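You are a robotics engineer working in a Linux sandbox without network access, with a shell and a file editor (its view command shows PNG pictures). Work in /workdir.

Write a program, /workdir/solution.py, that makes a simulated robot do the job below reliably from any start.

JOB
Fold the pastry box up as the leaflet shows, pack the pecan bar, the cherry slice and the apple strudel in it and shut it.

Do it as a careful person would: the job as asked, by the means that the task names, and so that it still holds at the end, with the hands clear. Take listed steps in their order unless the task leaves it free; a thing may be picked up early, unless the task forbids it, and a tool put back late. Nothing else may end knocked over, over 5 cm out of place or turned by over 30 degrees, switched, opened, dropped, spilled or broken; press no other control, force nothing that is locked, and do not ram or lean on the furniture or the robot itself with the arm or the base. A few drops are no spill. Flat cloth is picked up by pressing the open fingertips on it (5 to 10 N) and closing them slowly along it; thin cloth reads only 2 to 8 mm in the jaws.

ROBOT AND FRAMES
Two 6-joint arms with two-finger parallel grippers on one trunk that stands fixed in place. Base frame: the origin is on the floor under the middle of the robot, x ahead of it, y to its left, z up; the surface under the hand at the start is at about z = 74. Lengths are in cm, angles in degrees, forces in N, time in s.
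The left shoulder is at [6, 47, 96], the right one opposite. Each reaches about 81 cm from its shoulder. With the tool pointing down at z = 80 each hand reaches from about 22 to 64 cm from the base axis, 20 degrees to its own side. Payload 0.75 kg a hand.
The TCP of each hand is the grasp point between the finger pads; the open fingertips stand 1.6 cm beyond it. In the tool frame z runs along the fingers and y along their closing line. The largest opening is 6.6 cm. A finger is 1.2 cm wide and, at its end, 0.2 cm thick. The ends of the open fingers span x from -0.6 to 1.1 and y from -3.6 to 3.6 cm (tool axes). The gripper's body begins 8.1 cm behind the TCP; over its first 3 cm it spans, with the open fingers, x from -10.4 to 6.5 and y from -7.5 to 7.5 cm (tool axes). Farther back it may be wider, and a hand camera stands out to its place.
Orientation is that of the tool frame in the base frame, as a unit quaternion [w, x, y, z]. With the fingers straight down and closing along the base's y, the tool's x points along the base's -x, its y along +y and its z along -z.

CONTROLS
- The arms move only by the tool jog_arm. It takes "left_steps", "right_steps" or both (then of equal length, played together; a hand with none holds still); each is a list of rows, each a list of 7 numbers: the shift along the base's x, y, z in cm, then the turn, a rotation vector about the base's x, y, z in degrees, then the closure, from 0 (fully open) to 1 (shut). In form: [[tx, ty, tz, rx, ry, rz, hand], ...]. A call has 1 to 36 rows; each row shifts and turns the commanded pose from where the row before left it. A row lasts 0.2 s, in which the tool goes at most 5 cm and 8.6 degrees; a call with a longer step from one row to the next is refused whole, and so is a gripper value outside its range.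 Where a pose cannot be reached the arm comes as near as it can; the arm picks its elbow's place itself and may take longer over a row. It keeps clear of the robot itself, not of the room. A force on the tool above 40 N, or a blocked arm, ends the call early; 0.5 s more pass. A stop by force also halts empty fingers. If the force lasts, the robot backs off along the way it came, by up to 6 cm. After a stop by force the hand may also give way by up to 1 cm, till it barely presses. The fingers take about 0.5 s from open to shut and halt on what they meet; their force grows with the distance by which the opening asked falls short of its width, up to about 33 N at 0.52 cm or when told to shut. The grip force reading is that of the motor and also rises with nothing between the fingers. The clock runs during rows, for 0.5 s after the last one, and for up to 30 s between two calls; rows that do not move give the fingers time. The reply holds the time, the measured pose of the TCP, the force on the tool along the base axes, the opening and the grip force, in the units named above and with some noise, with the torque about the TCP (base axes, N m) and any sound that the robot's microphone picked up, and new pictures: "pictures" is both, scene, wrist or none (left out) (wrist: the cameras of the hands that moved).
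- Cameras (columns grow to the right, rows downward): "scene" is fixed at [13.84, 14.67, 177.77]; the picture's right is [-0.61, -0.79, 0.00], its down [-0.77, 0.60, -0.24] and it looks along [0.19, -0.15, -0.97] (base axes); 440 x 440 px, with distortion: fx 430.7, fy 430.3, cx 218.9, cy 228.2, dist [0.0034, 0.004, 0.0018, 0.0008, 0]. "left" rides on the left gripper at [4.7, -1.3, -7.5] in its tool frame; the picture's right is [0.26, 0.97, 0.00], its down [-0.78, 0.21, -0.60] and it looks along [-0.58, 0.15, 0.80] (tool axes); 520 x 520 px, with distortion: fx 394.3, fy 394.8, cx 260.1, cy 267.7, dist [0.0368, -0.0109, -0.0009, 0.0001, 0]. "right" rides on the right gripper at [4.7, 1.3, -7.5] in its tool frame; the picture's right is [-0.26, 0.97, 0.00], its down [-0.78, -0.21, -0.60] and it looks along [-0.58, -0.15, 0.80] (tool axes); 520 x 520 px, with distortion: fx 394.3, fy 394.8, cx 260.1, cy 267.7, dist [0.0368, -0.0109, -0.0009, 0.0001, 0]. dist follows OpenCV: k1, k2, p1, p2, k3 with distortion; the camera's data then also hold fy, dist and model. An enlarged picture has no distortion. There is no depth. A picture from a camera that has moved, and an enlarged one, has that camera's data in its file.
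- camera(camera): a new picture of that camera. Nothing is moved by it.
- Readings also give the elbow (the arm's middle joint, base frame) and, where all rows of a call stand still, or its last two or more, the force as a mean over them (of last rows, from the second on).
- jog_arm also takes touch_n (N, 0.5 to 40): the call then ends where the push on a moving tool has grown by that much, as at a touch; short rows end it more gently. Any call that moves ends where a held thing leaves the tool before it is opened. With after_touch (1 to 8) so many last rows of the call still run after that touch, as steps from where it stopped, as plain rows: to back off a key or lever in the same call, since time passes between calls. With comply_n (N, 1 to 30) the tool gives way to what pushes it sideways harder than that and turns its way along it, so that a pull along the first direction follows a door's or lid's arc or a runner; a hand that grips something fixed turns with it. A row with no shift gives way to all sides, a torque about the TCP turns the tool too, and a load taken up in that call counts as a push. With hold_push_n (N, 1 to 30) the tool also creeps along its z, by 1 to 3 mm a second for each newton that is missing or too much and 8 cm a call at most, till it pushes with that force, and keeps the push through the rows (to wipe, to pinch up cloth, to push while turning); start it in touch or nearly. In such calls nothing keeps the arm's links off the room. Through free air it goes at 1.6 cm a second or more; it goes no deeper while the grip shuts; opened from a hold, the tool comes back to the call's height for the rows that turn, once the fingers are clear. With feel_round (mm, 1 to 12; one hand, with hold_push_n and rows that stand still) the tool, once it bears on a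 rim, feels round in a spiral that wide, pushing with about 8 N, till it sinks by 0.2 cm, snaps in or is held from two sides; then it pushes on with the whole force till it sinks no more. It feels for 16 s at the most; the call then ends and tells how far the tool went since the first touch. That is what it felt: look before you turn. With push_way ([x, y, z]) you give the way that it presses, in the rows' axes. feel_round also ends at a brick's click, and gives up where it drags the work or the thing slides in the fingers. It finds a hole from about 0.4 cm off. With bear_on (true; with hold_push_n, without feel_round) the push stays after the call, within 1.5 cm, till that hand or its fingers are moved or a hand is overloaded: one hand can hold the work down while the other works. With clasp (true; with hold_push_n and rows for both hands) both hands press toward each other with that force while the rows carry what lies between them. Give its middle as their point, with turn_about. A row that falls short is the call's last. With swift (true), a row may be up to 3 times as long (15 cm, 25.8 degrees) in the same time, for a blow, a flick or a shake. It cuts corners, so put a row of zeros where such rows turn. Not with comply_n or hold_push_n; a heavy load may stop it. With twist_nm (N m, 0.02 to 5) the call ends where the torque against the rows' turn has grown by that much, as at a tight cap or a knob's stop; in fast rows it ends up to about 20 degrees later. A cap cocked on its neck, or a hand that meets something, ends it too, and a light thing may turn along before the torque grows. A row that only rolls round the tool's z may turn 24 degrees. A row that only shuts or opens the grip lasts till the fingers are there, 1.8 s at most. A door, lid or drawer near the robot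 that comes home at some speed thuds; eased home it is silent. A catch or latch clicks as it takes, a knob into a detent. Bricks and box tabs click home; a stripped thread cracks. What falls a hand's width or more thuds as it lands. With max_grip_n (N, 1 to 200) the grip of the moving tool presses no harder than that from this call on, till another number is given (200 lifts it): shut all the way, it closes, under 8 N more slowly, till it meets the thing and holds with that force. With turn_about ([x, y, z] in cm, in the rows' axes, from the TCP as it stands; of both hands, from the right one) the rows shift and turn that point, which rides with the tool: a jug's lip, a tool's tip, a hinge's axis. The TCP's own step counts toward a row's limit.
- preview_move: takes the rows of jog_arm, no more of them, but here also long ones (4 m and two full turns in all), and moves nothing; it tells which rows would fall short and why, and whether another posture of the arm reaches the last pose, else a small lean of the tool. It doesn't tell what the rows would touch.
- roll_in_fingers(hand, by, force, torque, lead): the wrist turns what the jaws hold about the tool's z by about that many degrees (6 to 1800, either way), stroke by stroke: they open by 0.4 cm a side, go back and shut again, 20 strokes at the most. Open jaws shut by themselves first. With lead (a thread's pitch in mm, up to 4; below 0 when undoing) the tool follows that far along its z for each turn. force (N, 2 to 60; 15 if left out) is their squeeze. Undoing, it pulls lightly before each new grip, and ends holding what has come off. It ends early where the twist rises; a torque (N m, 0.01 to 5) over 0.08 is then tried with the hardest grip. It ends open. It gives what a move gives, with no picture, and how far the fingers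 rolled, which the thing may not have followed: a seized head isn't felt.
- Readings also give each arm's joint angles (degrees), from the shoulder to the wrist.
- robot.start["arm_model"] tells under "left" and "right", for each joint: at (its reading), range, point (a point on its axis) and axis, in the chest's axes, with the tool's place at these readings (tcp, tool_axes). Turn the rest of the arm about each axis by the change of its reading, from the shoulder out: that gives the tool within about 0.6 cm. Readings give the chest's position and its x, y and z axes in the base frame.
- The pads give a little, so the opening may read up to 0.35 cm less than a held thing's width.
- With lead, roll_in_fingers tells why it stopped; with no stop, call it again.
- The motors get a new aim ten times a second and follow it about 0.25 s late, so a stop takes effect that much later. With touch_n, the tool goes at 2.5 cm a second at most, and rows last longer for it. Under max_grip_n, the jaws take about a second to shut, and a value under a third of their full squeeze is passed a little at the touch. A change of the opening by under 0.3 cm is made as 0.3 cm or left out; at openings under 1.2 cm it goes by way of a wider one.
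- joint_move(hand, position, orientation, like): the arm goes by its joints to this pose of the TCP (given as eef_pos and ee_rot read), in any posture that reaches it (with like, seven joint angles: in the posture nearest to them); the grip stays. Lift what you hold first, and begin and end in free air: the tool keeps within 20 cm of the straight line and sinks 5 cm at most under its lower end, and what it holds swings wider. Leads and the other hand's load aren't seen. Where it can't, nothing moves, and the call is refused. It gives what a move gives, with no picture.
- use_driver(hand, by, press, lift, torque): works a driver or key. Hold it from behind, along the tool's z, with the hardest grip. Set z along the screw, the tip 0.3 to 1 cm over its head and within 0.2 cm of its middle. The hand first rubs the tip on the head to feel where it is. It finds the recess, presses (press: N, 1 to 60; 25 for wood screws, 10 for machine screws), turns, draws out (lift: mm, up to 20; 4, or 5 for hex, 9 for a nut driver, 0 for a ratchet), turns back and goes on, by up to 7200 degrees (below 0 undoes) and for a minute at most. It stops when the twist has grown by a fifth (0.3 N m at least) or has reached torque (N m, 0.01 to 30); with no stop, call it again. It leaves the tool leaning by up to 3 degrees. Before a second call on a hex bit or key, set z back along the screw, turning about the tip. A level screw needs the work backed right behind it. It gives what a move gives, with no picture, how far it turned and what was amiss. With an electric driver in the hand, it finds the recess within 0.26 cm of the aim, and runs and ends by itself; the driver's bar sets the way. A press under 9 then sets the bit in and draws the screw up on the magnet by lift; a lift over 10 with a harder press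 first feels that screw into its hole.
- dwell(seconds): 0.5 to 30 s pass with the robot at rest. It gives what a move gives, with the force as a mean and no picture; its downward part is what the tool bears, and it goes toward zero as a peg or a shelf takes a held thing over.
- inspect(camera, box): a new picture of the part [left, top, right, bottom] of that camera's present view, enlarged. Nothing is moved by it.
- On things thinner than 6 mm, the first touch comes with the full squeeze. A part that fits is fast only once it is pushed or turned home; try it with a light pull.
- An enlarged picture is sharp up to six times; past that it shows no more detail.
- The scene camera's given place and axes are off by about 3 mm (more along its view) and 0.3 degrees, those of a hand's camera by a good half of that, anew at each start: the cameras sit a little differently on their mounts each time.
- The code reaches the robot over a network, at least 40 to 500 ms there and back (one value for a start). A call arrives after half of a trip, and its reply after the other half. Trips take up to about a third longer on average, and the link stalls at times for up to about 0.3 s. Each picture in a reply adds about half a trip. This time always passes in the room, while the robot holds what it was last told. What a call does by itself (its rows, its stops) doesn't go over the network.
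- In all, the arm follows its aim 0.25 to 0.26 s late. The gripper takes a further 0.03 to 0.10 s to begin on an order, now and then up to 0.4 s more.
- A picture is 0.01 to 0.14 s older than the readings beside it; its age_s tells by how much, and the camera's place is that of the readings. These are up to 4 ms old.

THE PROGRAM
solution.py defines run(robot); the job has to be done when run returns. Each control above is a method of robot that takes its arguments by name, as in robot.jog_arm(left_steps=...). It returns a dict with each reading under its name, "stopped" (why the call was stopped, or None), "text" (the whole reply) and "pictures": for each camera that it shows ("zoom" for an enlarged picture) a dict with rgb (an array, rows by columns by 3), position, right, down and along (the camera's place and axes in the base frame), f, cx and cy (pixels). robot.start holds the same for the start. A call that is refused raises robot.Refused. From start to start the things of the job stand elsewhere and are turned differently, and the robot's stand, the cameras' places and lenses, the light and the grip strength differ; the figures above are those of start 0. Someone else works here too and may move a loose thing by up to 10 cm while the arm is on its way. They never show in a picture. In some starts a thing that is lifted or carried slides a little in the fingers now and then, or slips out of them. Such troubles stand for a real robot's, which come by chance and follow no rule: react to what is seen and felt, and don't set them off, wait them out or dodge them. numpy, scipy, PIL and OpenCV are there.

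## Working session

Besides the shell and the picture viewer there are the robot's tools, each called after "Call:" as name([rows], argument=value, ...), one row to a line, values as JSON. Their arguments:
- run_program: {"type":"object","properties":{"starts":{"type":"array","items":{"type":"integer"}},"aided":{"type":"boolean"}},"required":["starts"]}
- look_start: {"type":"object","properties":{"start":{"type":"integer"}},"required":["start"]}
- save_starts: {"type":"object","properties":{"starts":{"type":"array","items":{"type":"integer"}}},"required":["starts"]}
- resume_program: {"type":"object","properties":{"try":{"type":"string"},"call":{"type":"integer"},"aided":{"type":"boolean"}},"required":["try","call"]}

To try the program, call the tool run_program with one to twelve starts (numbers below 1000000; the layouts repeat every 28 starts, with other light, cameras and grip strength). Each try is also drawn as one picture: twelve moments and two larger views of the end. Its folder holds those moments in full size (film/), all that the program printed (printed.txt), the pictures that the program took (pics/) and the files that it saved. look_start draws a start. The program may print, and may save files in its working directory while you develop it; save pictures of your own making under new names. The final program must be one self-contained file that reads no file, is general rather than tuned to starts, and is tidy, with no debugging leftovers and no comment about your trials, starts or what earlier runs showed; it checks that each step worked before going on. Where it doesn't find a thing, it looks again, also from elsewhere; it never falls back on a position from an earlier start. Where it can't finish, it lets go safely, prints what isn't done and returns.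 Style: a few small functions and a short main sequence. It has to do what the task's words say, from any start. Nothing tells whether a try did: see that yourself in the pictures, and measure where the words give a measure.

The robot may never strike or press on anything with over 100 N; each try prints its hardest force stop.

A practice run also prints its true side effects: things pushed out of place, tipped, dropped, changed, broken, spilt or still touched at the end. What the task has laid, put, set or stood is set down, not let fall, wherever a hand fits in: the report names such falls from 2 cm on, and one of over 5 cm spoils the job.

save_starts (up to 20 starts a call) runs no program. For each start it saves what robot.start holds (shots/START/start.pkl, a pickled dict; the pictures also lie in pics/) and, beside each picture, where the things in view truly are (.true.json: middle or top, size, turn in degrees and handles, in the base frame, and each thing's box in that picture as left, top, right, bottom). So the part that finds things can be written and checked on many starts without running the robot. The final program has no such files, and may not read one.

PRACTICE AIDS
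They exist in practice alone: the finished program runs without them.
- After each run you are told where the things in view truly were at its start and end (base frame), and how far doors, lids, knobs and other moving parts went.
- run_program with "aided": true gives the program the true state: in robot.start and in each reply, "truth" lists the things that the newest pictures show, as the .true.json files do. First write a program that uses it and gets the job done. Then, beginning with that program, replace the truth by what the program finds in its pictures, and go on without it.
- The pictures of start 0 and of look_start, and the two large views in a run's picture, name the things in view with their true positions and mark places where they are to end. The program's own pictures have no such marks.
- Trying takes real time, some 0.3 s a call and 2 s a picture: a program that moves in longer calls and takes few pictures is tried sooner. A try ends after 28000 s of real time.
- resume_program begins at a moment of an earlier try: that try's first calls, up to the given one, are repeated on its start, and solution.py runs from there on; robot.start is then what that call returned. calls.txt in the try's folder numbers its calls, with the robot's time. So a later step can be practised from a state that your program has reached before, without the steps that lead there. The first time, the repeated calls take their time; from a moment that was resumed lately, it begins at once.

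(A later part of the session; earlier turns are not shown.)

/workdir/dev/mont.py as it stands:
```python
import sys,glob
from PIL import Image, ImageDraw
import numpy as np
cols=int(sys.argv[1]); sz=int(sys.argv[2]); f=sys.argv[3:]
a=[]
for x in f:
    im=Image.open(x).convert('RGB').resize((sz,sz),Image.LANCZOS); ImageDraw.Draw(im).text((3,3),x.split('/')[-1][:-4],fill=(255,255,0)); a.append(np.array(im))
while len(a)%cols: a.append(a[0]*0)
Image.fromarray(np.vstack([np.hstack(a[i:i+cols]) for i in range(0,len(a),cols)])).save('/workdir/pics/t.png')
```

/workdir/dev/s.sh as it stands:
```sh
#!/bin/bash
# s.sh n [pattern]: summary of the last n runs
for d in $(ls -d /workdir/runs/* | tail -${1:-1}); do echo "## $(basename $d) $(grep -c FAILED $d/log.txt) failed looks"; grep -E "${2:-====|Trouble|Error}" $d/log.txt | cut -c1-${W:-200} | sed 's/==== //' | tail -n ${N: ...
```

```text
truly, at the start (base frame, cm): pastry box middle [46.7, 4.0, 74.1], turned 13.0 degrees; pecan bar middle [41.2, -31.8, 75.6], turned 29.0 degrees; pastry box inside top [46.6, 4.2, 74.3], turned 13.0 degrees; cherry slice middle [47.6, -28.1, 75.5], turned 29.0 degrees; apple strudel middle [54.0, -24.4, 75.8], turned 27.0 degrees; pastry box left side middle [36.3, 1.6, 74.1], turned to 0.0 degrees (shut 90.0, open 0.0); pastry box left back ear middle [33.7, 12.4, 74.1], turned to 0.0 degrees (shut 90.0, open 0.0); pastry box left front ear middle [38.9, -9.5, 74.1], turned to -0.0 degrees (shut 90.0, open 0.0); baking tray middle [47.6, -28.1, 74.5], turned 30.0 degrees; pastry box back wall middle [44.1, 14.9, 74.1], turned to -0.0 degrees (shut 90.0, open 0.0); pastry box front wall middle [49.3, -6.8, 74.1], turned to -0.0 degrees (shut 90.0, open 0.0); pastry box wall top middle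 [49.8, -9.3, 74.1], turned to -0.0 degrees (shut 90.0, open 0.0); pastry box left lid wing middle [32.1, 23.3, 74.1], turned to 0.0 degrees (shut 90.0, open 0.0); pastry box inner wall middle [50.4, -11.8, 74.1], turned to -0.0 degrees (shut 90.0, open 0.0); pastry box lid middle [41.6, 25.3, 74.1], turned to 0.0 degrees (shut 90.0, open 0.0); pastry box right side middle [57.0, 6.5, 74.1], turned to 0.0 degrees (shut 90.0, open 0.0)
truly, at the end (base frame, cm): pastry box middle [40.9, 3.7, 74.1], turned 0.0 degrees; pastry box inside top [40.9, 3.9, 74.3], turned 0.0 degrees; baking tray middle [47.6, -28.1, 74.5], turned 30.0 degrees; pastry box back wall middle [40.9, 12.6, 76.4], turned to 90.8 degrees (shut 90.0, open 0.0); pastry box wall top middle [40.9, -4.9, 78.7], turned to 87.6 degrees (shut 90.0, open 0.0); pastry box left lid wing middle [32.9, 4.0, 76.6], turned to 87.6 degrees (shut 90.0, open 0.0); pastry box lid middle [40.9, 4.2, 78.3], turned to 91.4 degrees (shut 90.0, open 0.0); pastry box left side middle [32.5, 3.8, 76.4], turned to 89.7 degrees (shut 90.0, open 0.0); pastry box front wall middle [40.9, -5.2, 76.4], turned to 89.4 degrees (shut 90.0, open 0.0); pastry box inner wall middle [40.9, -4.5, 76.5], turned to 91.5 degrees (shut 90.0, open 0.0); pastry box lid flap middle [40.9, -4.0, 76.2], turned to 92.6 degrees (shut 90.0, open 0.0); pastry box right lid wing middle [48.9, 3.9, 76.6], turned to 87.6 degrees (shut 90.0, open 0.0); pastry box right side middle [49.3, 3.7, 76.4], turned to 89.7 degrees (shut 90.0, open 0.0)
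truly, parts that move: pastry box left side turns from 90 (shut) to 0 (open) degrees: 0 at the start, 0 to 132.2 on the way, 89.7 at the end; pastry box left back ear turns from 90 (shut) to 0 (open) degrees: 0 at the start, -1.4 to 172 on the way, 98.3 at the end; pastry box left front ear turns from 90 (shut) to 0 (open) degrees: -0 at the start, -1.3 to 172 on the way, 89.6 at the end; pastry box back wall turns from 90 (shut) to 0 (open) degrees: -0 at the start, -1.4 to 91.1 on the way, 90.8 at the end; pastry box front wall turns from 90 (shut) to 0 (open) degrees: -0 at the start, -0.1 to 91.9 on the way, 89.4 at the end; pastry box wall top turns from 90 (shut) to 0 (open) degrees: -0 at the start, -0.1 to 87.6 on the way, 87.6 at the end; pastry box left lid wing turns from 90 (shut) to 0 (open) degrees: 0 at the start, 0 to 155.6 on the way, 87.6 at the end; pastry box inner wall turns from 90 (shut) to 0 (open) degrees: -0 at the start, -0 to 121.4 on the way, 91.5 at the end

start 49: the program ran to its end; ended at 1553 s after 843 calls; force stops 0; side effects: none; picture: runs/097_start49/film.png
truly, at the start (base frame, cm): pastry box middle [50.7, 11.6, 74.1], turned -6.0 degrees; pecan bar middle [51.5, -17.6, 75.6], turned -127.0 degrees; pastry box inside top [50.8, 11.8, 74.3], turned -6.0 degrees; cherry slice middle [47.1, -23.5, 75.5], turned -127.0 degrees; apple strudel middle [42.7, -29.5, 75.8], turned -129.0 degrees; baking tray middle [47.1, -23.5, 74.5], turned -126.0 degrees; pastry box left front ear middle [38.9, 1.4, 74.1], turned to -0.0 degrees (shut 90.0, open 0.0); pastry box left side middle [40.1, 12.8, 74.1], turned to 0.0 degrees (shut 90.0, open 0.0); pastry box inner wall middle [49.0, -4.6, 74.1], turned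 to -0.0 degrees (shut 90.0, open 0.0); pastry box left back ear middle [41.4, 23.8, 74.1], turned to 0.0 degrees (shut 90.0, open 0.0); pastry box front wall middle [49.5, 0.5, 74.1], turned to -0.0 degrees (shut 90.0, open 0.0); pastry box wall top middle [49.3, -2.1, 74.1], turned to -0.0 degrees (shut 90.0, open 0.0); pastry box right front ear middle [60.1, -0.9, 74.1], turned to -0.0 degrees (shut 90.0, open 0.0); pastry box back wall middle [51.9, 22.7, 74.1], turned to -0.0 degrees (shut 90.0, open 0.0); pastry box left lid wing middle [43.5, 34.7, 74.1], turned to 0.0 degrees (shut 90.0, open 0.0)
truly, at the end (base frame, cm): pastry box inside top [41.9, 2.4, 74.3], turned -2.0 degrees; baking tray middle [47.1, -23.5, 74.5], turned -126.0 degrees; pastry box back wall middle [42.2, 11.2, 76.4], turned to 90.8 degrees (shut 90.0, open 0.0); pastry box wall top middle [41.7, -6.3, 78.7], turned to 86.5 degrees (shut 90.0, open 0.0); pastry box front wall middle [41.7, -6.7, 76.4], turned to 89.4 degrees (shut 90.0, open 0.0); pastry box inner wall middle [41.7, -5.9, 76.5], turned to 92.5 degrees (shut 90.0, open 0.0); pastry box left lid wing middle [33.9, 2.7, 76.6], turned to 87.6 degrees (shut 90.0, open 0.0); pastry box left side middle [33.5, 2.5, 76.4], turned to 89.7 degrees (shut 90.0, open 0.0); pastry box lid middle [41.9, 2.7, 78.3], turned to 91.5 degrees (shut 90.0, open 0.0)
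truly, parts that move: pastry box left front ear turns from 90 (shut) to 0 (open) degrees: -0 at the start, -1.7 to 172 on the way, 89.6 at the end; pastry box left side turns from 90 (shut) to 0 (open) degrees: 0 at the start, 0 to 135.2 on the way, 89.7 at the end; pastry box inner wall turns from 90 (shut) to 0 (open) degrees: -0 at the start, -0.1 to 127.1 on the way, 92.5 at the end; pastry box left back ear turns from 90 (shut) to 0 (open) degrees: 0 at the start, -1.7 to 172 on the way, 98.3 at the end; pastry box front wall turns from 90 (shut) to 0 (open) degrees: -0 at the start, -0.1 to 93.7 on the way, 89.4 at the end; pastry box wall top turns from 90 (shut) to 0 (open) degrees: -0 at the start, -0.2 to 88 on the way, 86.5 at the end; pastry box right front ear turns from 90 (shut) to 0 (open) degrees: -0 at the start, -0 to 172 on the way, 89.6 at the end; pastry box back wall turns from 90 (shut) to 0 (open) degrees: -0 at the start, -1.4 to 91.2 on the way, 90.8 at the end

start 50: the program ran to its end; ended at 1671 s after 973 calls; force stops 0; side effects: none; picture: runs/097_start50/film.png
truly, at the start (base frame, cm): pastry box middle [46.6, 20.1, 74.1], turned 27.0 degrees; pecan bar middle [38.8, -19.6, 75.6], turned -16.0 degrees; pastry box inside top [46.5, 20.2, 74.3], turned 27.0 degrees; cherry slice middle [46.0, -21.5, 75.5], turned -16.0 degrees; apple strudel middle [53.1, -23.5, 75.8], turned -18.0 degrees; pastry box left side middle [37.1, 15.2, 74.1], turned to 0.0 degrees (shut 90.0, open 0.0); baking tray middle [46.0, -21.5, 74.5], turned -15.0 degrees; pastry box left front ear middle [42.4, 5.0, 74.1], turned to -0.0 degrees (shut 90.0, open 0.0); pastry box left back ear middle [32.0, 25.1, 74.1], turned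 to 0.0 degrees (shut 90.0, open 0.0); pastry box front wall middle [51.7, 10.2, 74.1], turned to -0.0 degrees (shut 90.0, open 0.0); pastry box wall top middle [52.9, 7.9, 74.1], turned to -0.0 degrees (shut 90.0, open 0.0); pastry box back wall middle [41.4, 30.0, 74.1], turned to -0.0 degrees (shut 90.0, open 0.0); pastry box inner wall middle [54.1, 5.6, 74.1], turned to -0.0 degrees (shut 90.0, open 0.0); pastry box left lid wing middle [27.8, 35.3, 74.1], turned to 0.0 degrees (shut 90.0, open 0.0); pastry box right side middle [56.0, 25.0, 74.1], turned to 0.0 degrees (shut 90.0, open 0.0); pastry box right front ear middle [61.3, 14.8, 74.1], turned to -0.0 degrees (shut 90.0, open 0.0)
truly, at the end (base frame, cm): pastry box inside top [41.6, 4.4, 74.3], turned 0.0 degrees; baking tray middle [46.0, -21.5, 74.5], turned -15.0 degrees; pastry box back wall middle [41.7, 13.1, 76.4], turned to 90.7 degrees (shut 90.0, open 0.0); pastry box wall top middle [41.6, -4.4, 78.7], turned to 86.9 degrees (shut 90.0, open 0.0); pastry box left lid wing middle [33.6, 4.5, 76.6], turned to 87.6 degrees (shut 90.0, open 0.0); pastry box lid middle [41.6, 4.7, 78.3], turned to 91.5 degrees (shut 90.0, open 0.0); pastry box left side middle [33.2, 4.2, 76.4], turned to 89.5 degrees (shut 90.0, open 0.0); pastry box front wall middle [41.6, -4.7, 76.4], turned to 89.4 degrees (shut 90.0, open 0.0); pastry box inner wall middle [41.6, -4.0, 76.5], turned to 92.2 degrees (shut 90.0, open 0.0); pastry box right lid wing middle [49.7, 4.4, 76.6], turned to 87.6 degrees (shut 90.0, open 0.0); pastry box right side middle [50.1, 4.2, 76.4], turned to 89.5 degrees (shut 90.0, open 0.0)
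truly, parts that move: pastry box left side turns from 90 (shut) to 0 (open) degrees: 0 at the start, 0 to 130.7 on the way, 89.5 at the end; pastry box left front ear turns from 90 (shut) to 0 (open) degrees: -0 at the start, -1.2 to 172 on the way, 89.6 at the end; pastry box left back ear turns from 90 (shut) to 0 (open) degrees: 0 at the start, -1.2 to 172 on the way, 95.7 at the end; pastry box front wall turns from 90 (shut) to 0 (open) degrees: -0 at the start, -0.1 to 93.2 on the way, 89.4 at the end; pastry box wall top turns from 90 (shut) to 0 (open) degrees: -0 at the start, -0 to 88.7 on the way, 86.9 at the end; pastry box back wall turns from 90 (shut) to 0 (open) degrees: -0 at the start, -1.5 to 91 on the way, 90.7 at the end; pastry box inner wall turns from 90 (shut) to 0 (open) degrees: -0 at the start, -0 to 123.7 on the way, 92.2 at the end; pastry box left lid wing turns from 90 (shut) to 0 (open) degrees: 0 at the start, 0 to 157.6 on the way, 87.6 at the end

start 51: the program ran to its end; ended at 1697 s after 986 calls; force stops 1, the hardest at 40 N; side effects: bake box lid is still touched; bake box right dust is still touched; picture: runs/097_start51/film.png
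truly, at the start (base frame, cm): pastry box middle [33.5, 3.5, 74.1], turned 16.0 degrees; pecan bar middle [41.9, -27.1, 75.6], turned -128.0 degrees; pastry box inside top [33.4, 3.7, 74.3], turned 16.0 degrees; cherry slice middle [37.4, -33.0, 75.5], turned -128.0 degrees; apple strudel middle [32.9, -38.9, 75.8], turned -130.0 degrees; pastry box right side middle [43.7, 6.5, 74.1], turned to 0.0 degrees (shut 90.0, open 0.0); pastry box front wall middle [36.6, -7.2, 74.1], turned to -0.0 degrees (shut 90.0, open 0.0); pastry box back wall middle [30.3, 14.2, 74.1], turned to -0.0 degrees (shut 90.0, open 0.0); pastry box left side middle [23.2, 0.5, 74.1], turned to 0.0 degrees (shut 90.0, open 0.0); pastry box wall top middle [37.3, -9.7, 74.1], turned to -0.0 degrees (shut 90.0, open 0.0); pastry box right front ear middle [46.9, -4.5, 74.1], turned to -0.0 degrees (shut 90.0, open 0.0); pastry box right back ear middle [40.6, 17.1, 74.1], turned to 0.0 degrees (shut 90.0, open 0.0); pastry box inner wall middle [38.0, -12.2, 74.1], turned to -0.0 degrees (shut 90.0, open 0.0); pastry box left front ear middle [26.4, -10.5, 74.1], turned to -0.0 degrees (shut 90.0, open 0.0); pastry box left back ear middle [20.1, 11.2, 74.1], turned to 0.0 degrees (shut 90.0, open 0.0); baking tray middle [37.4, -33.0, 74.5], turned -127.0 degrees
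truly, at the end (base frame, cm): pastry box middle [45.0, 4.5, 74.1], turned -3.0 degrees; pecan bar middle [49.7, 4.7, 75.5], turned 177.0 degrees; apple strudel middle [40.5, 4.4, 75.7], turned 176.0 degrees; pastry box right lid wing middle [53.6, 9.0, 86.5], turned to 75.0 degrees (shut 90.0, open 0.0); pastry box right back ear middle [51.3, 12.7, 76.4], turned to 92.9 degrees (shut 90.0, open 0.0); pastry box lid middle [45.3, 11.1, 86.7], turned to 18.3 degrees (shut 90.0, open 0.0); pastry box right side middle [53.4, 4.1, 76.4], turned to 88.9 degrees (shut 90.0, open 0.0); pastry box back wall middle [45.4, 13.5, 76.4], turned to 88.3 degrees (shut 90.0, open 0.0); pastry box lid flap middle [45.1, 7.0, 94.2], turned to 91.8 degrees (shut 90.0, open 0.0); pastry box left back ear middle [39.5, 13.2, 76.4], turned to 93.4 degrees (shut 90.0, open 0.0); pastry box left lid wing middle [37.1, 9.8, 86.5], turned to 83.9 degrees (shut 90.0, open 0.0); pastry box wall top middle [44.6, -4.1, 78.7], turned to 85.3 degrees (shut 90.0, open 0.0); pastry box left side middle [36.6, 4.9, 76.4], turned to 89.0 degrees (shut 90.0, open 0.0); pastry box front wall middle [44.6, -4.4, 76.4], turned to 89.4 degrees (shut 90.0, open 0.0); box leaflet middle [75.8, -4.1, 87.3], turned -87.0 degrees; baking tray middle [37.4, -33.0, 74.5], turned -127.0 degrees
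truly, parts that move: pastry box right side turns from 90 (shut) to 0 (open) degrees: 0 at the start, 0 to 133.8 on the way, 88.9 at the end; pastry box front wall turns from 90 (shut) to 0 (open) degrees: -0 at the start, -0.1 to 90.7 on the way, 89.4 at the end; pastry box back wall turns from 90 (shut) to 0 (open) degrees: -0 at the start, -1.4 to 90.8 on the way, 88.3 at the end; pastry box left side turns from 90 (shut) to 0 (open) degrees: 0 at the start, 0 to 134.3 on the way, 89 at the end; pastry box wall top turns from 90 (shut) to 0 (open) degrees: -0 at the start, -0 to 87 on the way, 85.3 at the end; pastry box right front ear turns from 90 (shut) to 0 (open) degrees: -0 at the start, -0 to 172 on the way, 89.6 at the end; pastry box right back ear turns from 90 (shut) to 0 (open) degrees: 0 at the start, 0 to 172 on the way, 92.9 at the end; pastry box inner wall turns from 90 (shut) to 0 (open) degrees: -0 at the start, -0 to 133 on the way, 93.8 at the end

start 29: the program ran to its end; ended at 1882 s after 1028 calls; force stops 0; side effects: none; picture: runs/097_start29/film.png
truly, at the start (base frame, cm): pastry box middle [47.7, 18.9, 74.1], turned 6.0 degrees; pecan bar middle [64.5, -15.1, 75.6], turned -179.0 degrees; pastry box inside top [47.7, 19.1, 74.3], turned 6.0 degrees; cherry slice middle [57.1, -15.3, 75.5], turned -179.0 degrees; apple strudel middle [49.7, -15.6, 75.8], turned 179.0 degrees; pastry box left side middle [37.1, 17.8, 74.1], turned to 0.0 degrees (shut 90.0, open 0.0); pastry box left back ear middle [36.0, 28.8, 74.1], turned to 0.0 degrees (shut 90.0, open 0.0); pastry box left front ear middle [38.3, 6.4, 74.1], turned to -0.0 degrees (shut 90.0, open 0.0); pastry box back wall middle [46.5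, 30.0, 74.1], turned to -0.0 degrees (shut 90.0, open 0.0); pastry box front wall middle [48.9, 7.8, 74.1], turned to -0.0 degrees (shut 90.0, open 0.0); pastry box wall top middle [49.1, 5.2, 74.1], turned to -0.0 degrees (shut 90.0, open 0.0); pastry box inner wall middle [49.4, 2.7, 74.1], turned to -0.0 degrees (shut 90.0, open 0.0); pastry box right side middle [58.3, 20.0, 74.1], turned to 0.0 degrees (shut 90.0, open 0.0); pastry box left lid wing middle [35.7, 39.9, 74.1], turned to 0.0 degrees (shut 90.0, open 0.0); pastry box right back ear middle [57.1, 31.1, 74.1], turned to 0.0 degrees (shut 90.0, open 0.0); pastry box lid middle [45.4, 40.6, 74.1], turned to 0.0 degrees (shut 90.0, open 0.0)
truly, at the end (base frame, cm): pastry box inside top [41.1, 6.0, 74.3], turned 11.0 degrees; pastry box back wall middle [39.5, 14.6, 76.4], turned to 90.8 degrees (shut 90.0, open 0.0); pastry box lid middle [41.0, 6.3, 78.3], turned to 91.4 degrees (shut 90.0, open 0.0); pastry box left lid wing middle [33.2, 4.5, 76.6], turned to 87.6 degrees (shut 90.0, open 0.0); pastry box left side middle [32.9, 4.3, 76.4], turned to 89.6 degrees (shut 90.0, open 0.0); pastry box wall top middle [42.7, -2.6, 78.7], turned to 85.8 degrees (shut 90.0, open 0.0); pastry box right lid wing middle [49.0, 7.6, 76.6], turned to 87.6 degrees (shut 90.0, open 0.0); pastry box right side middle [49.4, 7.4, 76.4], turned to 89.6 degrees (shut 90.0, open 0.0); pastry box front wall middle [42.8, -2.9, 76.4], turned to 89.4 degrees (shut 90.0, open 0.0); pastry box inner wall middle [42.7, -2.2, 76.5], turned to 93.3 degrees (shut 90.0, open 0.0); pastry box lid flap middle [42.6, -1.8, 76.2], turned to 92.4 degrees (shut 90.0, open 0.0); baking tray middle [57.1, -15.3, 74.5], turned -178.0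 degrees
truly, parts that move: pastry box left side turns from 90 (shut) to 0 (open) degrees: 0 at the start, 0 to 132.3 on the way, 89.6 at the end; pastry box left back ear turns from 90 (shut) to 0 (open) degrees: 0 at the start, -0.9 to 172 on the way, 98.4 at the end; pastry box left front ear turns from 90 (shut) to 0 (open) degrees: -0 at the start, -0.9 to 172 on the way, 89.6 at the end; pastry box back wall turns from 90 (shut) to 0 (open) degrees: -0 at the start, -1.4 to 91 on the way, 90.8 at the end; pastry box front wall turns from 90 (shut) to 0 (open) degrees: -0 at the start, -0.1 to 94.6 on the way, 89.4 at the end; pastry box wall top turns from 90 (shut) to 0 (open) degrees: -0 at the start, -0.4 to 87.6 on the way, 85.8 at the end; pastry box inner wall turns from 90 (shut) to 0 (open) degrees: -0 at the start, -0.1 to 126.1 on the way, 93.3 at the end; pastry box right side turns from 90 (shut) to 0 (open) degrees: 0 at the start, 0 to 133.7 on the way, 89.6 at the end

start 32: the program ran to its end; ended at 1757 s after 863 calls; force stops 1, the hardest at 46 N; side effects: none; picture: runs/097_start32/film.png
truly, at the start (base frame, cm): pastry box middle [31.2, 8.5, 74.1], turned -6.0 degrees; pecan bar middle [42.4, -25.1, 75.6], turned 4.0 degrees; pastry box inside top [31.2, 8.7, 74.3], turned -6.0 degrees; cherry slice middle [49.8, -24.6, 75.5], turned 4.0 degrees; apple strudel middle [57.2, -24.0, 75.8], turned 2.0 degrees; pastry box right side middle [41.8, 7.4, 74.1], turned to 0.0 degrees (shut 90.0, open 0.0); pastry box front wall middle [30.1, -2.6, 74.1], turned to -0.0 degrees (shut 90.0, open 0.0); baking tray middle [49.8, -24.6, 74.5], turned 4.0 degrees; pastry box right front ear middle [40.7, -4.0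, 74.1], turned to -0.0 degrees (shut 90.0, open 0.0); pastry box wall top middle [29.8, -5.2, 74.1], turned to -0.0 degrees (shut 90.0, open 0.0); pastry box inner wall middle [29.6, -7.7, 74.1], turned to -0.0 degrees (shut 90.0, open 0.0); pastry box back wall middle [32.4, 19.6, 74.1], turned to -0.0 degrees (shut 90.0, open 0.0); pastry box left side middle [20.6, 9.6, 74.1], turned to 0.0 degrees (shut 90.0, open 0.0); pastry box right back ear middle [43.0, 18.5, 74.1], turned to 0.0 degrees (shut 90.0, open 0.0); pastry box left front ear middle [19.5, -1.8, 74.1], turned to -0.0 degrees (shut 90.0, open 0.0); pastry box left back ear middle [21.8, 20.6, 74.1], turned to 0.0 degrees (shut 90.0, open 0.0)
truly, at the end (base frame, cm): pastry box middle [45.1, 5.5, 74.1], turned -2.0 degrees; pastry box inside top [45.1, 5.7, 74.3], turned -2.0 degrees; pastry box left back ear middle [39.5, 14.1, 76.4], turned to 94.1 degrees (shut 90.0, open 0.0); baking tray middle [49.8, -24.6, 74.5], turned 4.0 degrees; pastry box back wall middle [45.4, 14.4, 76.4], turned to 90.7 degrees (shut 90.0, open 0.0); pastry box left lid wing middle [37.1, 6.0, 76.6], turned to 87.6 degrees (shut 90.0, open 0.0); pastry box left side middle [36.7, 5.8, 76.4], turned to 89.5 degrees (shut 90.0, open 0.0); pastry box lid middle [45.1, 5.9, 78.3], turned to 91.6 degrees (shut 90.0, open 0.0); pastry box wall top middle [44.9, -3.1, 78.7], turned to 87.2 degrees (shut 90.0, open 0.0); pastry box front wall middle [44.8, -3.4, 76.4], turned to 89.4 degrees (shut 90.0, open 0.0); pastry box inner wall middle [44.9, -2.7, 76.5], turned to 91.9 degrees (shut 90.0, open 0.0); pastry box right lid wing middle [53.2, 5.4, 76.6], turned to 87.6 degrees (shut 90.0, open 0.0)
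truly, parts that move: pastry box right side turns from 90 (shut) to 0 (open) degrees: 0 at the start, 0 to 135.4 on the way, 89.5 at the end; pastry box front wall turns from 90 (shut) to 0 (open) degrees: -0 at the start, -0.1 to 92.6 on the way, 89.4 at the end; pastry box right front ear turns from 90 (shut) to 0 (open) degrees: -0 at the start, -2 to 172 on the way, 89.6 at the end; pastry box wall top turns from 90 (shut) to 0 (open) degrees: -0 at the start, -0 to 88.5 on the way, 87.2 at the end; pastry box inner wall turns from 90 (shut) to 0 (open) degrees: -0 at the start, -0 to 121.3 on the way, 91.9 at the end; pastry box back wall turns from 90 (shut) to 0 (open) degrees: -0 at the start, -1.5 to 90.8 on the way, 90.7 at the end; pastry box left side turns from 90 (shut) to 0 (open) degrees: 0 at the start, 0 to 136.1 on the way, 89.5 at the end; pastry box right back ear turns from 90 (shut) to 0 (open) degrees: 0 at the start, -1.9 to 172 on the way, 94.1 at the end

start 40: the program ran to its end; ended at 1824 s after 1005 calls; force stops 0; side effects: none; picture: runs/097_start40/film.png
truly, at the start (base frame, cm): pastry box middle [46.0, 18.5, 74.1], turned -2.0 degrees; pecan bar middle [42.7, -21.4, 75.6], turned 134.0 degrees; pastry box inside top [46.0, 18.6, 74.3], turned -2.0 degrees; cherry slice middle [37.5, -16.1, 75.5], turned 134.0 degrees; apple strudel middle [32.4, -10.8, 75.8], turned 132.0 degrees; pastry box left front ear middle [34.9, 7.5, 74.1], turned to -0.0 degrees (shut 90.0, open 0.0); pastry box left side middle [35.3, 18.9, 74.1], turned to 0.0 degrees (shut 90.0, open 0.0); pastry box front wall middle [45.5, 7.3, 74.1], turned to -0.0 degrees (shut 90.0, open 0.0); pastry box wall top middle [45.4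, 4.7, 74.1], turned to -0.0 degrees (shut 90.0, open 0.0); pastry box inner wall middle [45.3, 2.2, 74.1], turned to -0.0 degrees (shut 90.0, open 0.0); baking tray middle [37.5, -16.1, 74.5], turned 134.0 degrees; pastry box left back ear middle [35.8, 30.0, 74.1], turned to 0.0 degrees (shut 90.0, open 0.0); pastry box right front ear middle [56.2, 6.6, 74.1], turned to -0.0 degrees (shut 90.0, open 0.0); pastry box back wall middle [46.4, 29.6, 74.1], turned to -0.0 degrees (shut 90.0, open 0.0); pastry box right side middle [56.6, 18.0, 74.1], turned to 0.0 degrees (shut 90.0, open 0.0); pastry box right back ear middle [57.1, 29.1, 74.1], turned to 0.0 degrees (shut 90.0, open 0.0)
truly, at the end (base frame, cm): pastry box inside top [41.1, 10.2, 74.3], turned -6.0 degrees; pastry box back wall middle [42.0, 18.8, 76.4], turned to 90.5 degrees (shut 90.0, open 0.0); baking tray middle [37.5, -16.1, 74.5], turned 134.0 degrees; pastry box left lid wing middle [33.1, 11.1, 76.6], turned to 87.6 degrees (shut 90.0, open 0.0); pastry box left side middle [32.7, 10.9, 76.4], turned to 89.3 degrees (shut 90.0, open 0.0); pastry box lid middle [41.1, 10.5, 78.3], turned to 91.7 degrees (shut 90.0, open 0.0); pastry box right lid wing middle [49.1, 9.4, 76.6], turned to 87.6 degrees (shut 90.0, open 0.0); pastry box right side middle [49.5, 9.1, 76.4], turned to 89.3 degrees (shut 90.0, open 0.0); pastry box wall top middle [40.2, 1.4, 78.7], turned to 85.2 degrees (shut 90.0, open 0.0); pastry box inner wall middle [40.2, 1.8, 76.5], turned to 93.9 degrees (shut 90.0, open 0.0); pastry box front wall middle [40.2, 1.1, 76.4], turned to 89.4 degrees (shut 90.0, open 0.0)
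truly, parts that move: pastry box left front ear turns from 90 (shut) to 0 (open) degrees: -0 at the start, -1.2 to 172 on the way, 89.6 at the end; pastry box left side turns from 90 (shut) to 0 (open) degrees: 0 at the start, 0 to 134.8 on the way, 89.3 at the end; pastry box front wall turns from 90 (shut) to 0 (open) degrees: -0 at the start, -0.1 to 95.1 on the way, 89.4 at the end; pastry box wall top turns from 90 (shut) to 0 (open) degrees: -0 at the start, -0 to 86.5 on the way, 85.2 at the end; pastry box inner wall turns from 90 (shut) to 0 (open) degrees: -0 at the start, -0 to 131.5 on the way, 93.9 at the end; pastry box left back ear turns from 90 (shut) to 0 (open) degrees: 0 at the start, -1.2 to 172 on the way, 90 at the end; pastry box right front ear turns from 90 (shut) to 0 (open) degrees: -0 at the start, -0.8 to 172 on the way, 89.6 at the end; pastry box back wall turns from 90 (shut) to 0 (open) degrees: -0 at the start, -1.4 to 91 on the way, 90.5 at the end

start 47: the program ran to its end; ended at 1634 s after 906 calls; force stops 1, the hardest at 46 N; side effects: none; picture: runs/097_start47/film.png
truly, at the start (base frame, cm): pastry box middle [36.5, 18.1, 74.1], turned -6.0 degrees; pecan bar middle [35.0, -9.5, 75.6], turned -15.0 degrees; pastry box inside top [36.5, 18.2, 74.3], turned -6.0 degrees; cherry slice middle [42.2, -11.4, 75.5], turned -15.0 degrees; apple strudel middle [49.4, -13.2, 75.8], turned -17.0 degrees; baking tray middle [42.2, -11.4, 74.5], turned -15.0 degrees; pastry box inner wall middle [34.9, 1.8, 74.1], turned to -0.0 degrees (shut 90.0, open 0.0); pastry box wall top middle [35.1, 4.4, 74.1], turned to -0.0 degrees (shut 90.0, open 0.0); pastry box left side middle [25.9, 19.1, 74.1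], turned to 0.0 degrees (shut 90.0, open 0.0); pastry box front wall middle [35.4, 6.9, 74.1], turned to -0.0 degrees (shut 90.0, open 0.0); pastry box left front ear middle [24.7, 7.8, 74.1], turned to -0.0 degrees (shut 90.0, open 0.0); pastry box back wall middle [37.6, 29.2, 74.1], turned to -0.0 degrees (shut 90.0, open 0.0); pastry box left back ear middle [27.0, 30.2, 74.1], turned to 0.0 degrees (shut 90.0, open 0.0); pastry box right front ear middle [45.9, 5.6, 74.1], turned to -0.0 degrees (shut 90.0, open 0.0); pastry box right side middle [47.1, 17.0, 74.1], turned to 0.0 degrees (shut 90.0, open 0.0); pastry box right back ear middle [48.2, 28.1, 74.1], turned to 0.0 degrees (shut 90.0, open 0.0)
truly, at the end (base frame, cm): pastry box middle [41.5, 10.2, 74.1], turned -12.0 degrees; pastry box inside top [41.5, 10.4, 74.3], turned -12.0 degrees; pastry box back wall middle [43.4, 18.9, 76.4], turned to 90.7 degrees (shut 90.0, open 0.0); pastry box left lid wing middle [33.7, 12.1, 76.6], turned to 87.6 degrees (shut 90.0, open 0.0); pastry box left side middle [33.3, 12.0, 76.4], turned to 89.5 degrees (shut 90.0, open 0.0); pastry box lid middle [41.6, 10.6, 78.3], turned to 91.5 degrees (shut 90.0, open 0.0); baking tray middle [42.2, -11.4, 74.5], turned -14.0 degrees; pastry box left front ear middle [34.3, 3.0, 76.4], turned to 89.6 degrees (shut 90.0, open 0.0); pastry box right lid wing middle [49.4, 8.7, 76.6], turned to 87.6 degrees (shut 90.0, open 0.0); pastry box wall top middle [39.7, 1.8, 78.7], turned to 87.0 degrees (shut 90.0, open 0.0); pastry box right side middle [49.7, 8.4, 76.4], turned to 89.5 degrees (shut 90.0, open 0.0); pastry box inner wall middle [39.8, 2.2, 76.5], turned to 92.1 degrees (shut 90.0, open 0.0); pastry box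 front wall middle [39.6, 1.5, 76.4], turned to 89.4 degrees (shut 90.0, open 0.0)
truly, parts that move: pastry box inner wall turns from 90 (shut) to 0 (open) degrees: -0 at the start, -0.1 to 124.9 on the way, 92.1 at the end; pastry box wall top turns from 90 (shut) to 0 (open) degrees: -0 at the start, -0 to 87.5 on the way, 87 at the end; pastry box left side turns from 90 (shut) to 0 (open) degrees: 0 at the start, 0 to 136.3 on the way, 89.5 at the end; pastry box front wall turns from 90 (shut) to 0 (open) degrees: -0 at the start, -0.1 to 94.2 on the way, 89.4 at the end; pastry box left front ear turns from 90 (shut) to 0 (open) degrees: -0 at the start, -3.8 to 172 on the way, 89.6 at the end; pastry box back wall turns from 90 (shut) to 0 (open) degrees: -0 at the start, -1.5 to 90.8 on the way, 90.7 at the end; pastry box left back ear turns from 90 (shut) to 0 (open) degrees: 0 at the start, -3.8 to 172 on the way, 95.5 at the end; pastry box right front ear turns from 90 (shut) to 0 (open) degrees: -0 at the start, -0.1 to 172 on the way, 89.6 at the end

start 35: the program ran to its end; ended at 2839 s after 1641 calls; force stops 0; side effects: none; picture: runs/097_start35/film.png
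truly, at the start (base frame, cm): pastry box middle [50.9, 16.6, 74.1], turned 3.0 degrees; pecan bar middle [55.7, -25.0, 75.6], turned 57.0 degrees; pastry box inside top [50.9, 16.8, 74.3], turned 3.0 degrees; cherry slice middle [59.7, -18.8, 75.5], turned 57.0 degrees; apple strudel middle [63.7, -12.6, 75.8], turned 55.0 degrees; pastry box left side middle [40.2, 15.9, 74.1], turned to 0.0 degrees (shut 90.0, open 0.0); pastry box left front ear middle [40.9, 4.5, 74.1], turned to -0.0 degrees (shut 90.0, open 0.0); pastry box left back ear middle [39.6, 27.0, 74.1], turned to 0.0 degrees (shut 90.0, open 0.0); baking tray middle [59.7, -18.8, 74.5], turned 57.0 degrees; pastry box inner wall middle [51.9, 0.3, 74.1], turned to -0.0 degrees (shut 90.0, open 0.0); pastry box front wall middle [51.6, 5.4, 74.1], turned to -0.0 degrees (shut 90.0, open 0.0); pastry box back wall middle [50.2, 27.7, 74.1], turned to -0.0 degrees (shut 90.0, open 0.0); pastry box wall top middle [51.7, 2.8, 74.1], turned to -0.0 degrees (shut 90.0, open 0.0); pastry box left lid wing middle [39.9, 38.1, 74.1], turned to 0.0 degrees (shut 90.0, open 0.0); pastry box right side middle [61.5, 17.2, 74.1], turned to 0.0 degrees (shut 90.0, open 0.0); pastry box lid middle [49.6, 38.4, 74.1], turned to 0.0 degrees (shut 90.0, open 0.0)
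truly, at the end (base frame, cm): pastry box middle [44.4, 3.5, 74.1], turned 7.0 degrees; pecan bar middle [49.5, 3.1, 75.5], turned -178.0 degrees; pastry box inside top [44.3, 3.7, 74.3], turned 7.0 degrees; cherry slice middle [44.7, 4.1, 75.4], turned -173.0 degrees; apple strudel middle [62.4, -10.1, 75.8], turned 98.0 degrees; pastry box left lid wing middle [33.7, 24.5, 75.9], turned to 89.8 degrees (shut 90.0, open 0.0); pastry box lid flap middle [40.6, 33.4, 76.0], turned to 93.1 degrees (shut 90.0, open 0.0); pastry box lid middle [41.7, 25.2, 74.2], turned to -0.0 degrees (shut 90.0, open 0.0); pastry box right lid wing middle [50.2, 26.5, 75.8], turned to 68.0 degrees (shut 90.0, open 0.0); pastry box left back ear middle [37.5, 11.2, 76.4], turned to 93.3 degrees (shut 90.0, open 0.0); pastry box back wall middle [43.0, 14.6, 74.1], turned to 0.0 degrees (shut 90.0, open 0.0); pastry box right back ear middle [49.2, 12.6, 76.4], turned to 92.7 degrees (shut 90.0, open 0.0); pastry box left side middle [36.0, 2.5, 76.4], turned to 89.1 degrees (shut 90.0, open 0.0); pastry box wall top middle [45.4, -5.0, 78.7], turned to 86.6 degrees (shut 90.0, open 0.0); pastry box front wall middle [45.5, -5.3, 76.4], turned to 89.4 degrees (shut 90.0, open 0.0); pastry box inner wall middle [45.4, -4.6, 76.5], turned to 92.4 degrees (shut 90.0, open 0.0)
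truly, parts that move: pastry box left side turns from 90 (shut) to 0 (open) degrees: 0 at the start, 0 to 134.6 on the way, 89.1 at the end; pastry box left front ear turns from 90 (shut) to 0 (open) degrees: -0 at the start, -0.7 to 172 on the way, 89.6 at the end; pastry box left back ear turns from 90 (shut) to 0 (open) degrees: 0 at the start, -0.7 to 172 on the way, 93.3 at the end; pastry box inner wall turns from 90 (shut) to 0 (open) degrees: -0 at the start, -0 to 122.5 on the way, 92.4 at the end; pastry box front wall turns from 90 (shut) to 0 (open) degrees: -0 at the start, -0.1 to 93.5 on the way, 89.4 at the end; pastry box back wall turns from 90 (shut) to 0 (open) degrees: -0 at the start, -1.5 to 0.3 on the way, 0 at the end; pastry box wall top turns from 90 (shut) to 0 (open) degrees: -0 at the start, -0.1 to 88.4 on the way, 86.6 at the end; pastry box left lid wing turns from 90 (shut) to 0 (open) degrees: 0 at the start, 0 to 156.1 on the way, 89.8 at the end
```

```bash
cd /workdir/dev; W=110 N=6 ./s.sh 12 'TROUBLE|GAVE|Error|==== (displ)' | sed -E 's/ Traceback.*//; s/front=.*//' | paste -sd' ' | sed 's/## /\n/g'; L=/workdir/runs/097_start51/log.txt; awk '/==== displaced/,0' $L | cut -c1-170 | tail -22
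```

```text
097_start29 1 failed looks TROUBLE 377 the front wall does not come up displaced call 933 t=1635.4  TROUBLE 962 the left hand cannot reach on.py", line 1471, in push_lid|    arm.follow([(p - aside * X, R,  
097_start32 1 failed looks displaced call 806 t=1599.5  
097_start35 20 failed looks TROUBLE 918 the right wing panel does not stay up TROUBLE 1168 the apple strudel does not come to lie in the box TROUBLE 1441 the apple strudel does not come to lie in the box TROUBLE 1631 the apple strudel does not come to lie in the box GAVE UP the apple strudel does not come to lie in the box 
097_start40 0 failed looks displaced call 883 t=1539.5  TROUBLE 944 the lid is stuck 
097_start45 0 failed looks displaced call 856 t=1754.0  
097_start47 0 failed looks displaced call 836 t=1460.6  
097_start49 1 failed looks 
097_start50 0 failed looks displaced call 897 t=1499.1  
097_start51 1 failed looks TROUBLE 876 the apple strudel was not found displaced call 931 t=1572.0  TROUBLE 965 the left hand cannot reach on.py", line 1471, in push_lid|    arm.follow([(p - aside * X, R,  TROUBLE 972 the left hand cannot reach ay([*p0[:2], height]), R0)|    ~~~~~~~~^^^^^^^^^^^^^^^^^^^^^^^^^^^ TROUBLE 978 the left hand cannot reach ay([*p0[:2], height]), R0)|    ~~~~~~~~^^^^^^^^^^^^^^^^^^^^^^^^^^^ GAVE UP the left hand cannot reach 
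097_start53 0 failed looks displaced call 896 t=1520.5  
097_start54 1 failed looks 
097_start55 2 failed looks TROUBLE 940 the lid is stuck
967l 6.6,6.1,7.8 e0.9,1.4,-0.5 F8,-3,1 w6.59/1  back=89.4 lid=18.4 RBE=93.0 RW=77.4 
968r 0.2,-8.5,5.0 e0.2,-0.1,-0.0 F-0,-2,7 w0.15/0  front=89.8 LFE=89.6 RFE=90.0 RW=77.1 
969r 0.1,-8.2,5.5 e0.1,0.3,0.5 F-2,-1,8 w1.55/0  front=89.4 back=88.9 RFE=89.6 RW=75.6 
970r 0.0,-12.0,8.0 e0.0,0.0,-0.5 F8,7,-6 w1.63/0  RW=75.2 
971r 0.1,-12.1,12.5 e0.1,-0.1,-0.4 F-1,1,-6 w1.63/0   
972r -13.5,-39.4,26.1 e-0.2,0.2,-0.3 F6,4,0 w1.63/0  LBE=93.5 
==== TROUBLE 972 the left hand cannot reach ay([*p0[:2], height]), R0)|    ~~~~~~~~^^^^^^^^^^^^^^^^^^^^^^^^^^^^^^^^^|  File "solution.py", line 614, in move|    return se
973l 6.6,6.2,7.8 e0.9,1.4,-0.5 F4,-1,0 w6.59/1   
974l 6.6,6.2,7.8 e0.9,1.4,-0.5 F3,-1,0 w6.59/1   
975r -13.5,-39.4,26.1 e-0.3,0.2,-0.3 F5,3,-0 w1.63/0   
976r -13.5,-39.5,26.1 e-0.3,0.2,-0.3 F6,3,1 w3.15/0   
977r -13.7,-39.5,30.9 e-0.4,0.2,-0.5 F1,0,-4 w3.15/0   
978r -13.7,-39.3,25.8 e-0.4,0.3,-0.6 F-0,1,4 w3.15/0   
==== TROUBLE 978 the left hand cannot reach ay([*p0[:2], height]), R0)|    ~~~~~~~~^^^^^^^^^^^^^^^^^^^^^^^^^^^^^^^^^|  File "solution.py", line 614, in move|    return se
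979l 6.6,6.2,7.8 e0.9,1.4,-0.5 F2,0,-1 w6.59/1   
980l 6.6,6.2,7.8 e0.9,1.4,-0.5 F3,0,-1 w6.59/0   
981r -13.7,-39.3,25.7 e-0.4,0.3,-0.8 F1,-0,4 w3.15/0   
982r -13.6,-39.3,25.6 e-0.4,0.4,-0.8 F4,1,3 w4.62/0   
983r -13.7,-39.3,31.0 e-0.5,0.3,-0.4 F1,1,-5 w4.62/0   
984r -13.7,-39.3,26.0 e-0.4,0.3,-0.4 F1,1,3 w4.62/0   
==== GAVE UP the left hand cannot reach
==== end call 986 t 1696.9 front=89.4 top=85.3 inner=93.8 back=88.3 lid=18.3 flap=91.8 left=89.0 LFE=89.6 LBE=93.4 LW=83.9 right=88.9 RFE=89.6 RBE=92.9 RW=75.0 @45.0,4.5,
```

```bash
cd /workdir/dev; L=/workdir/runs/097_start35/log.txt; awk '/==== crease_lid/,/==== TROUBLE 1168/' $L | awk '/spot apple/,0' | grep -vE 'w6\.[0-9]+/0 *$' | sed -E 's/\[[-0-9, ]*\] step \[[^]]*\]//; s/(top|flap|RW|LW)=[0-9]+±.*//' | cut -c1-120 | head -44
```

```text
   spot apple strudel 0.75 [ 64.  -12.5] 62 err [0.3 0.1] 7 z75.8 tilt0
   spot apple strudel 0.81 [ 64.   -12.25] 56 err [0.3 0.3] 1 z75.8 tilt0
   spot apple strudel 0.73 [ 63.75 -12.25] 56 err [0.  0.3] 1 z75.8 tilt0
1054r 23.7,-15.6,1.9 e0.1,0.3,0.0 F-8,-7,5 w3.64/4   
1055r 23.5,-15.7,10.3 e-0.1,0.2,-0.9 F-0,0,-6 w3.64/4   
1056r -3.7,0.5,10.7 e0.7,-0.1,-0.5 F8,11,-4 w3.64/4   
1057r -4.4,0.8,10.7 e0.0,0.3,-0.5 F8,10,-5 w3.64/4   
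   look FAILED 0.21 [2, 2, 3, 3]
1059r 22.7,-15.3,11.7 e-0.8,0.6,-0.2 F-12,-12,-0 w3.64/4   
1060r 23.3,-15.8,11.8 e-0.2,0.1,-0.1 F-11,-8,1 w3.64/4   
1061r 23.5,-15.7,3.7 e-0.1,0.2,-0.2 F-3,-3,2 w3.64/5   
1062r 23.7,-15.5,1.9 e0.1,0.4,0.0 F2,3,2 w3.64/4   
1063r 23.8,-15.4,1.9 e0.2,0.4,0.0 F3,3,1 w4.33/0   
1064r 23.8,-15.4,1.9 e0.2,0.4,0.0 F2,3,1 w4.33/0   
1065r 23.5,-15.9,9.2 e-0.1,0.1,-0.7 F2,1,-5 w4.33/0   
1066r 23.5,-15.9,11.8 e-0.0,0.0,-0.7 F1,1,-4 w4.33/0   
1067r 15.1,-20.8,15.9 e0.1,0.3,-0.6 F18,11,-0 w4.33/0   
   spot apple strudel 0.83 [ 64.27 -12.03] 70 err [0.4 0.3] 2 z75.8 tilt0
1071   look87 q=0.56 202  err [0.1 0.3 0.6] 
   spot apple strudel 0.77 [ 64.02 -12.03] 70 err [0.1 0.3] 2 z75.8 tilt0
1075r 23.7,-15.5,5.6 e0.1,0.1,0.1 F-13,-11,1 w5.90/0   
1076r 23.8,-15.5,2.1 e0.1,0.1,0.1 F-11,-10,3 w5.90/0   
1077r 24.0,-15.4,2.2 e0.3,0.3,0.1 F3,3,1 w3.55/4   
1078r 23.7,-15.6,10.3 e0.0,0.1,-0.8 F9,5,-5 w3.55/4   
1079r -4.4,0.8,10.5 e-0.0,0.2,-0.5 F6,7,-6 w3.55/4   
   look FAILED 0.28 [5, 5, 5, 5]
1081r -4.4,0.8,11.4 e-0.0,0.2,-0.6 F-0,0,-6 w3.55/4   
1082r 23.3,-15.5,11.8 e-0.3,0.2,-0.2 F-14,-12,-1 w3.55/4   
1083r 23.5,-15.4,3.9 e-0.2,0.3,-0.2 F1,2,1 w3.55/4   
1084r 23.6,-15.3,2.1 e-0.0,0.4,0.1 F-12,-10,5 w3.55/5   
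1085r 23.7,-15.3,2.0 e0.0,0.4,-0.0 F-9,-8,4 w4.27/0   
1086r 23.7,-15.3,2.0 e0.1,0.4,-0.0 F-9,-9,4 w4.27/0   
1087r 23.5,-15.6,9.3 e-0.1,0.1,-0.8 F1,1,-6 w4.27/0   
1088r 23.5,-15.6,11.8 e-0.1,0.1,-0.7 F0,-0,-5 w4.27/0   
1089r 15.0,-20.6,15.8 e-0.0,0.2,-0.7 F16,10,-1 w4.27/0   
   spot apple strudel 0.84 [ 64.3  -11.93] 82 err [0.3 0.1] 1 z75.8 tilt0
1093   look89 q=0.57 204  err [0.2 0.3 0.6] 
   spot apple strudel 0.8 [ 63.8  -11.68] 82 err [-0.2  0.3] 1 z75.8 tilt0
1097r 23.6,-15.6,5.5 e-0.0,0.1,-0.0 F-13,-11,2 w5.87/0   
1098r 23.8,-15.5,2.3 e0.2,0.2,0.3 F-4,-3,2 w5.87/0   
1099r 23.8,-15.4,1.9 e0.1,0.3,-0.1 F7,6,2 w3.49/5   
1100r 23.4,-15.7,10.1 e-0.2,-0.0,-1.1 F1,1,-6 w3.49/5   
1101r -4.4,0.9,10.5 e-0.0,0.3,-0.5 F9,10,-5 w3.49/4   
   look FAILED 0.25 [3, 3, 4, 3]
```

```bash
cd /workdir/dev; D=/workdir/runs/097_start35; python3 mont.py 3 440 $D/fit_1058.jpg $D/fit_1080.jpg $D/fit_1102.jpg; for d in /workdir/runs/097_start{29,32,49,51,54,55}; do grep -B1 FAILED $d/log.txt | head -2 | cut -c1-70 | paste -sd' '; done; for d in /workdir/runs/09[67]_start*; do awk '/==== crease_lid/,/==== pack_past/' $d/log.txt | grep -B1 -E 'look[0-9]* ' | grep -A1 -E 'w[23]\.[0-9]+/[2-6]' | grep -oE 'q=[0-9.]+ [0-9]+|FAILED [0-9.]+' | head -5 | paste -sd','; done | sed 's/q=//g' | paste -sd'|'
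```

```text
1016l -2.8,12.9,27.3 e0.1,0.1,-0.0 F5,-7,-0 w6.59/0       look FAILED 0.37 [81, 99, 93, 72]
2l -6.7,9.2,31.0 e-0.0,-0.0,-0.2 F9,-8,2 w6.60/0   @31.2,8.5,-6     look FAILED 0.25 [44, 52, 51, 53]
831l -4.3,13.0,26.7 e0.6,0.1,-0.3 F12,-12,4 w6.56/0       look FAILED 0.32 [84, 96, 87, 91]
2l -6.6,9.4,31.0 e0.1,0.2,-0.2 F10,-7,3 w6.59/0   @33.5,3.5,16     look FAILED 0.29 [10, 19, 10, 16]
881l -5.2,13.2,27.2 e-0.4,0.3,0.3 F7,-7,1 w6.59/0       look FAILED 0.32 [97, 94, 75, 92]
776r 3.5,0.7,9.7 e-0.4,0.2,0.1 F-12,-12,-0 w3.65/5       look FAILED 0.36 [21, 21, 21, 21]
0.52 38,0.60 104,0.61 97|0.40 21,0.62 104,0.63 98|0.57 36,0.59 100,0.66 98|0.50 28,0.64 105,0.57 84|0.58 51,0.60 104,0.66 105|0.57 48,0.63 103,0.67 110|0.58 39|0.59 42,0.57 93,0.61 99|0.61 38,0.61 102,0.56 82|FAILED 0.32,0.59 58,0.62 84,0.61 79|0.52 46|0.52 34,0.58 94,0.63 97|0.63 35,0.62 52,0.65 110|0.54 30,0.62 107,0.61 91|0.39 14,0.65 110,FAILED 0.21,FAILED 0.28,FAILED 0.25|0.44 28,0.57 87,0.61 88|0.57 32,0.62 105,0.61 91|0.55 44,0.54 41,0.68 84|0.47 31,0.61 111,0.66 97|0.69 44,0.63 106,0.62 103|0.52 31,0.64 109,0.60 100|0.61 37,0.64 116,0.60 97|0.69 45,0.68 115,0.67 94|FAILED 0.36,FAILED 0.37,0.39 24,0.57 94,0.57 83
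```

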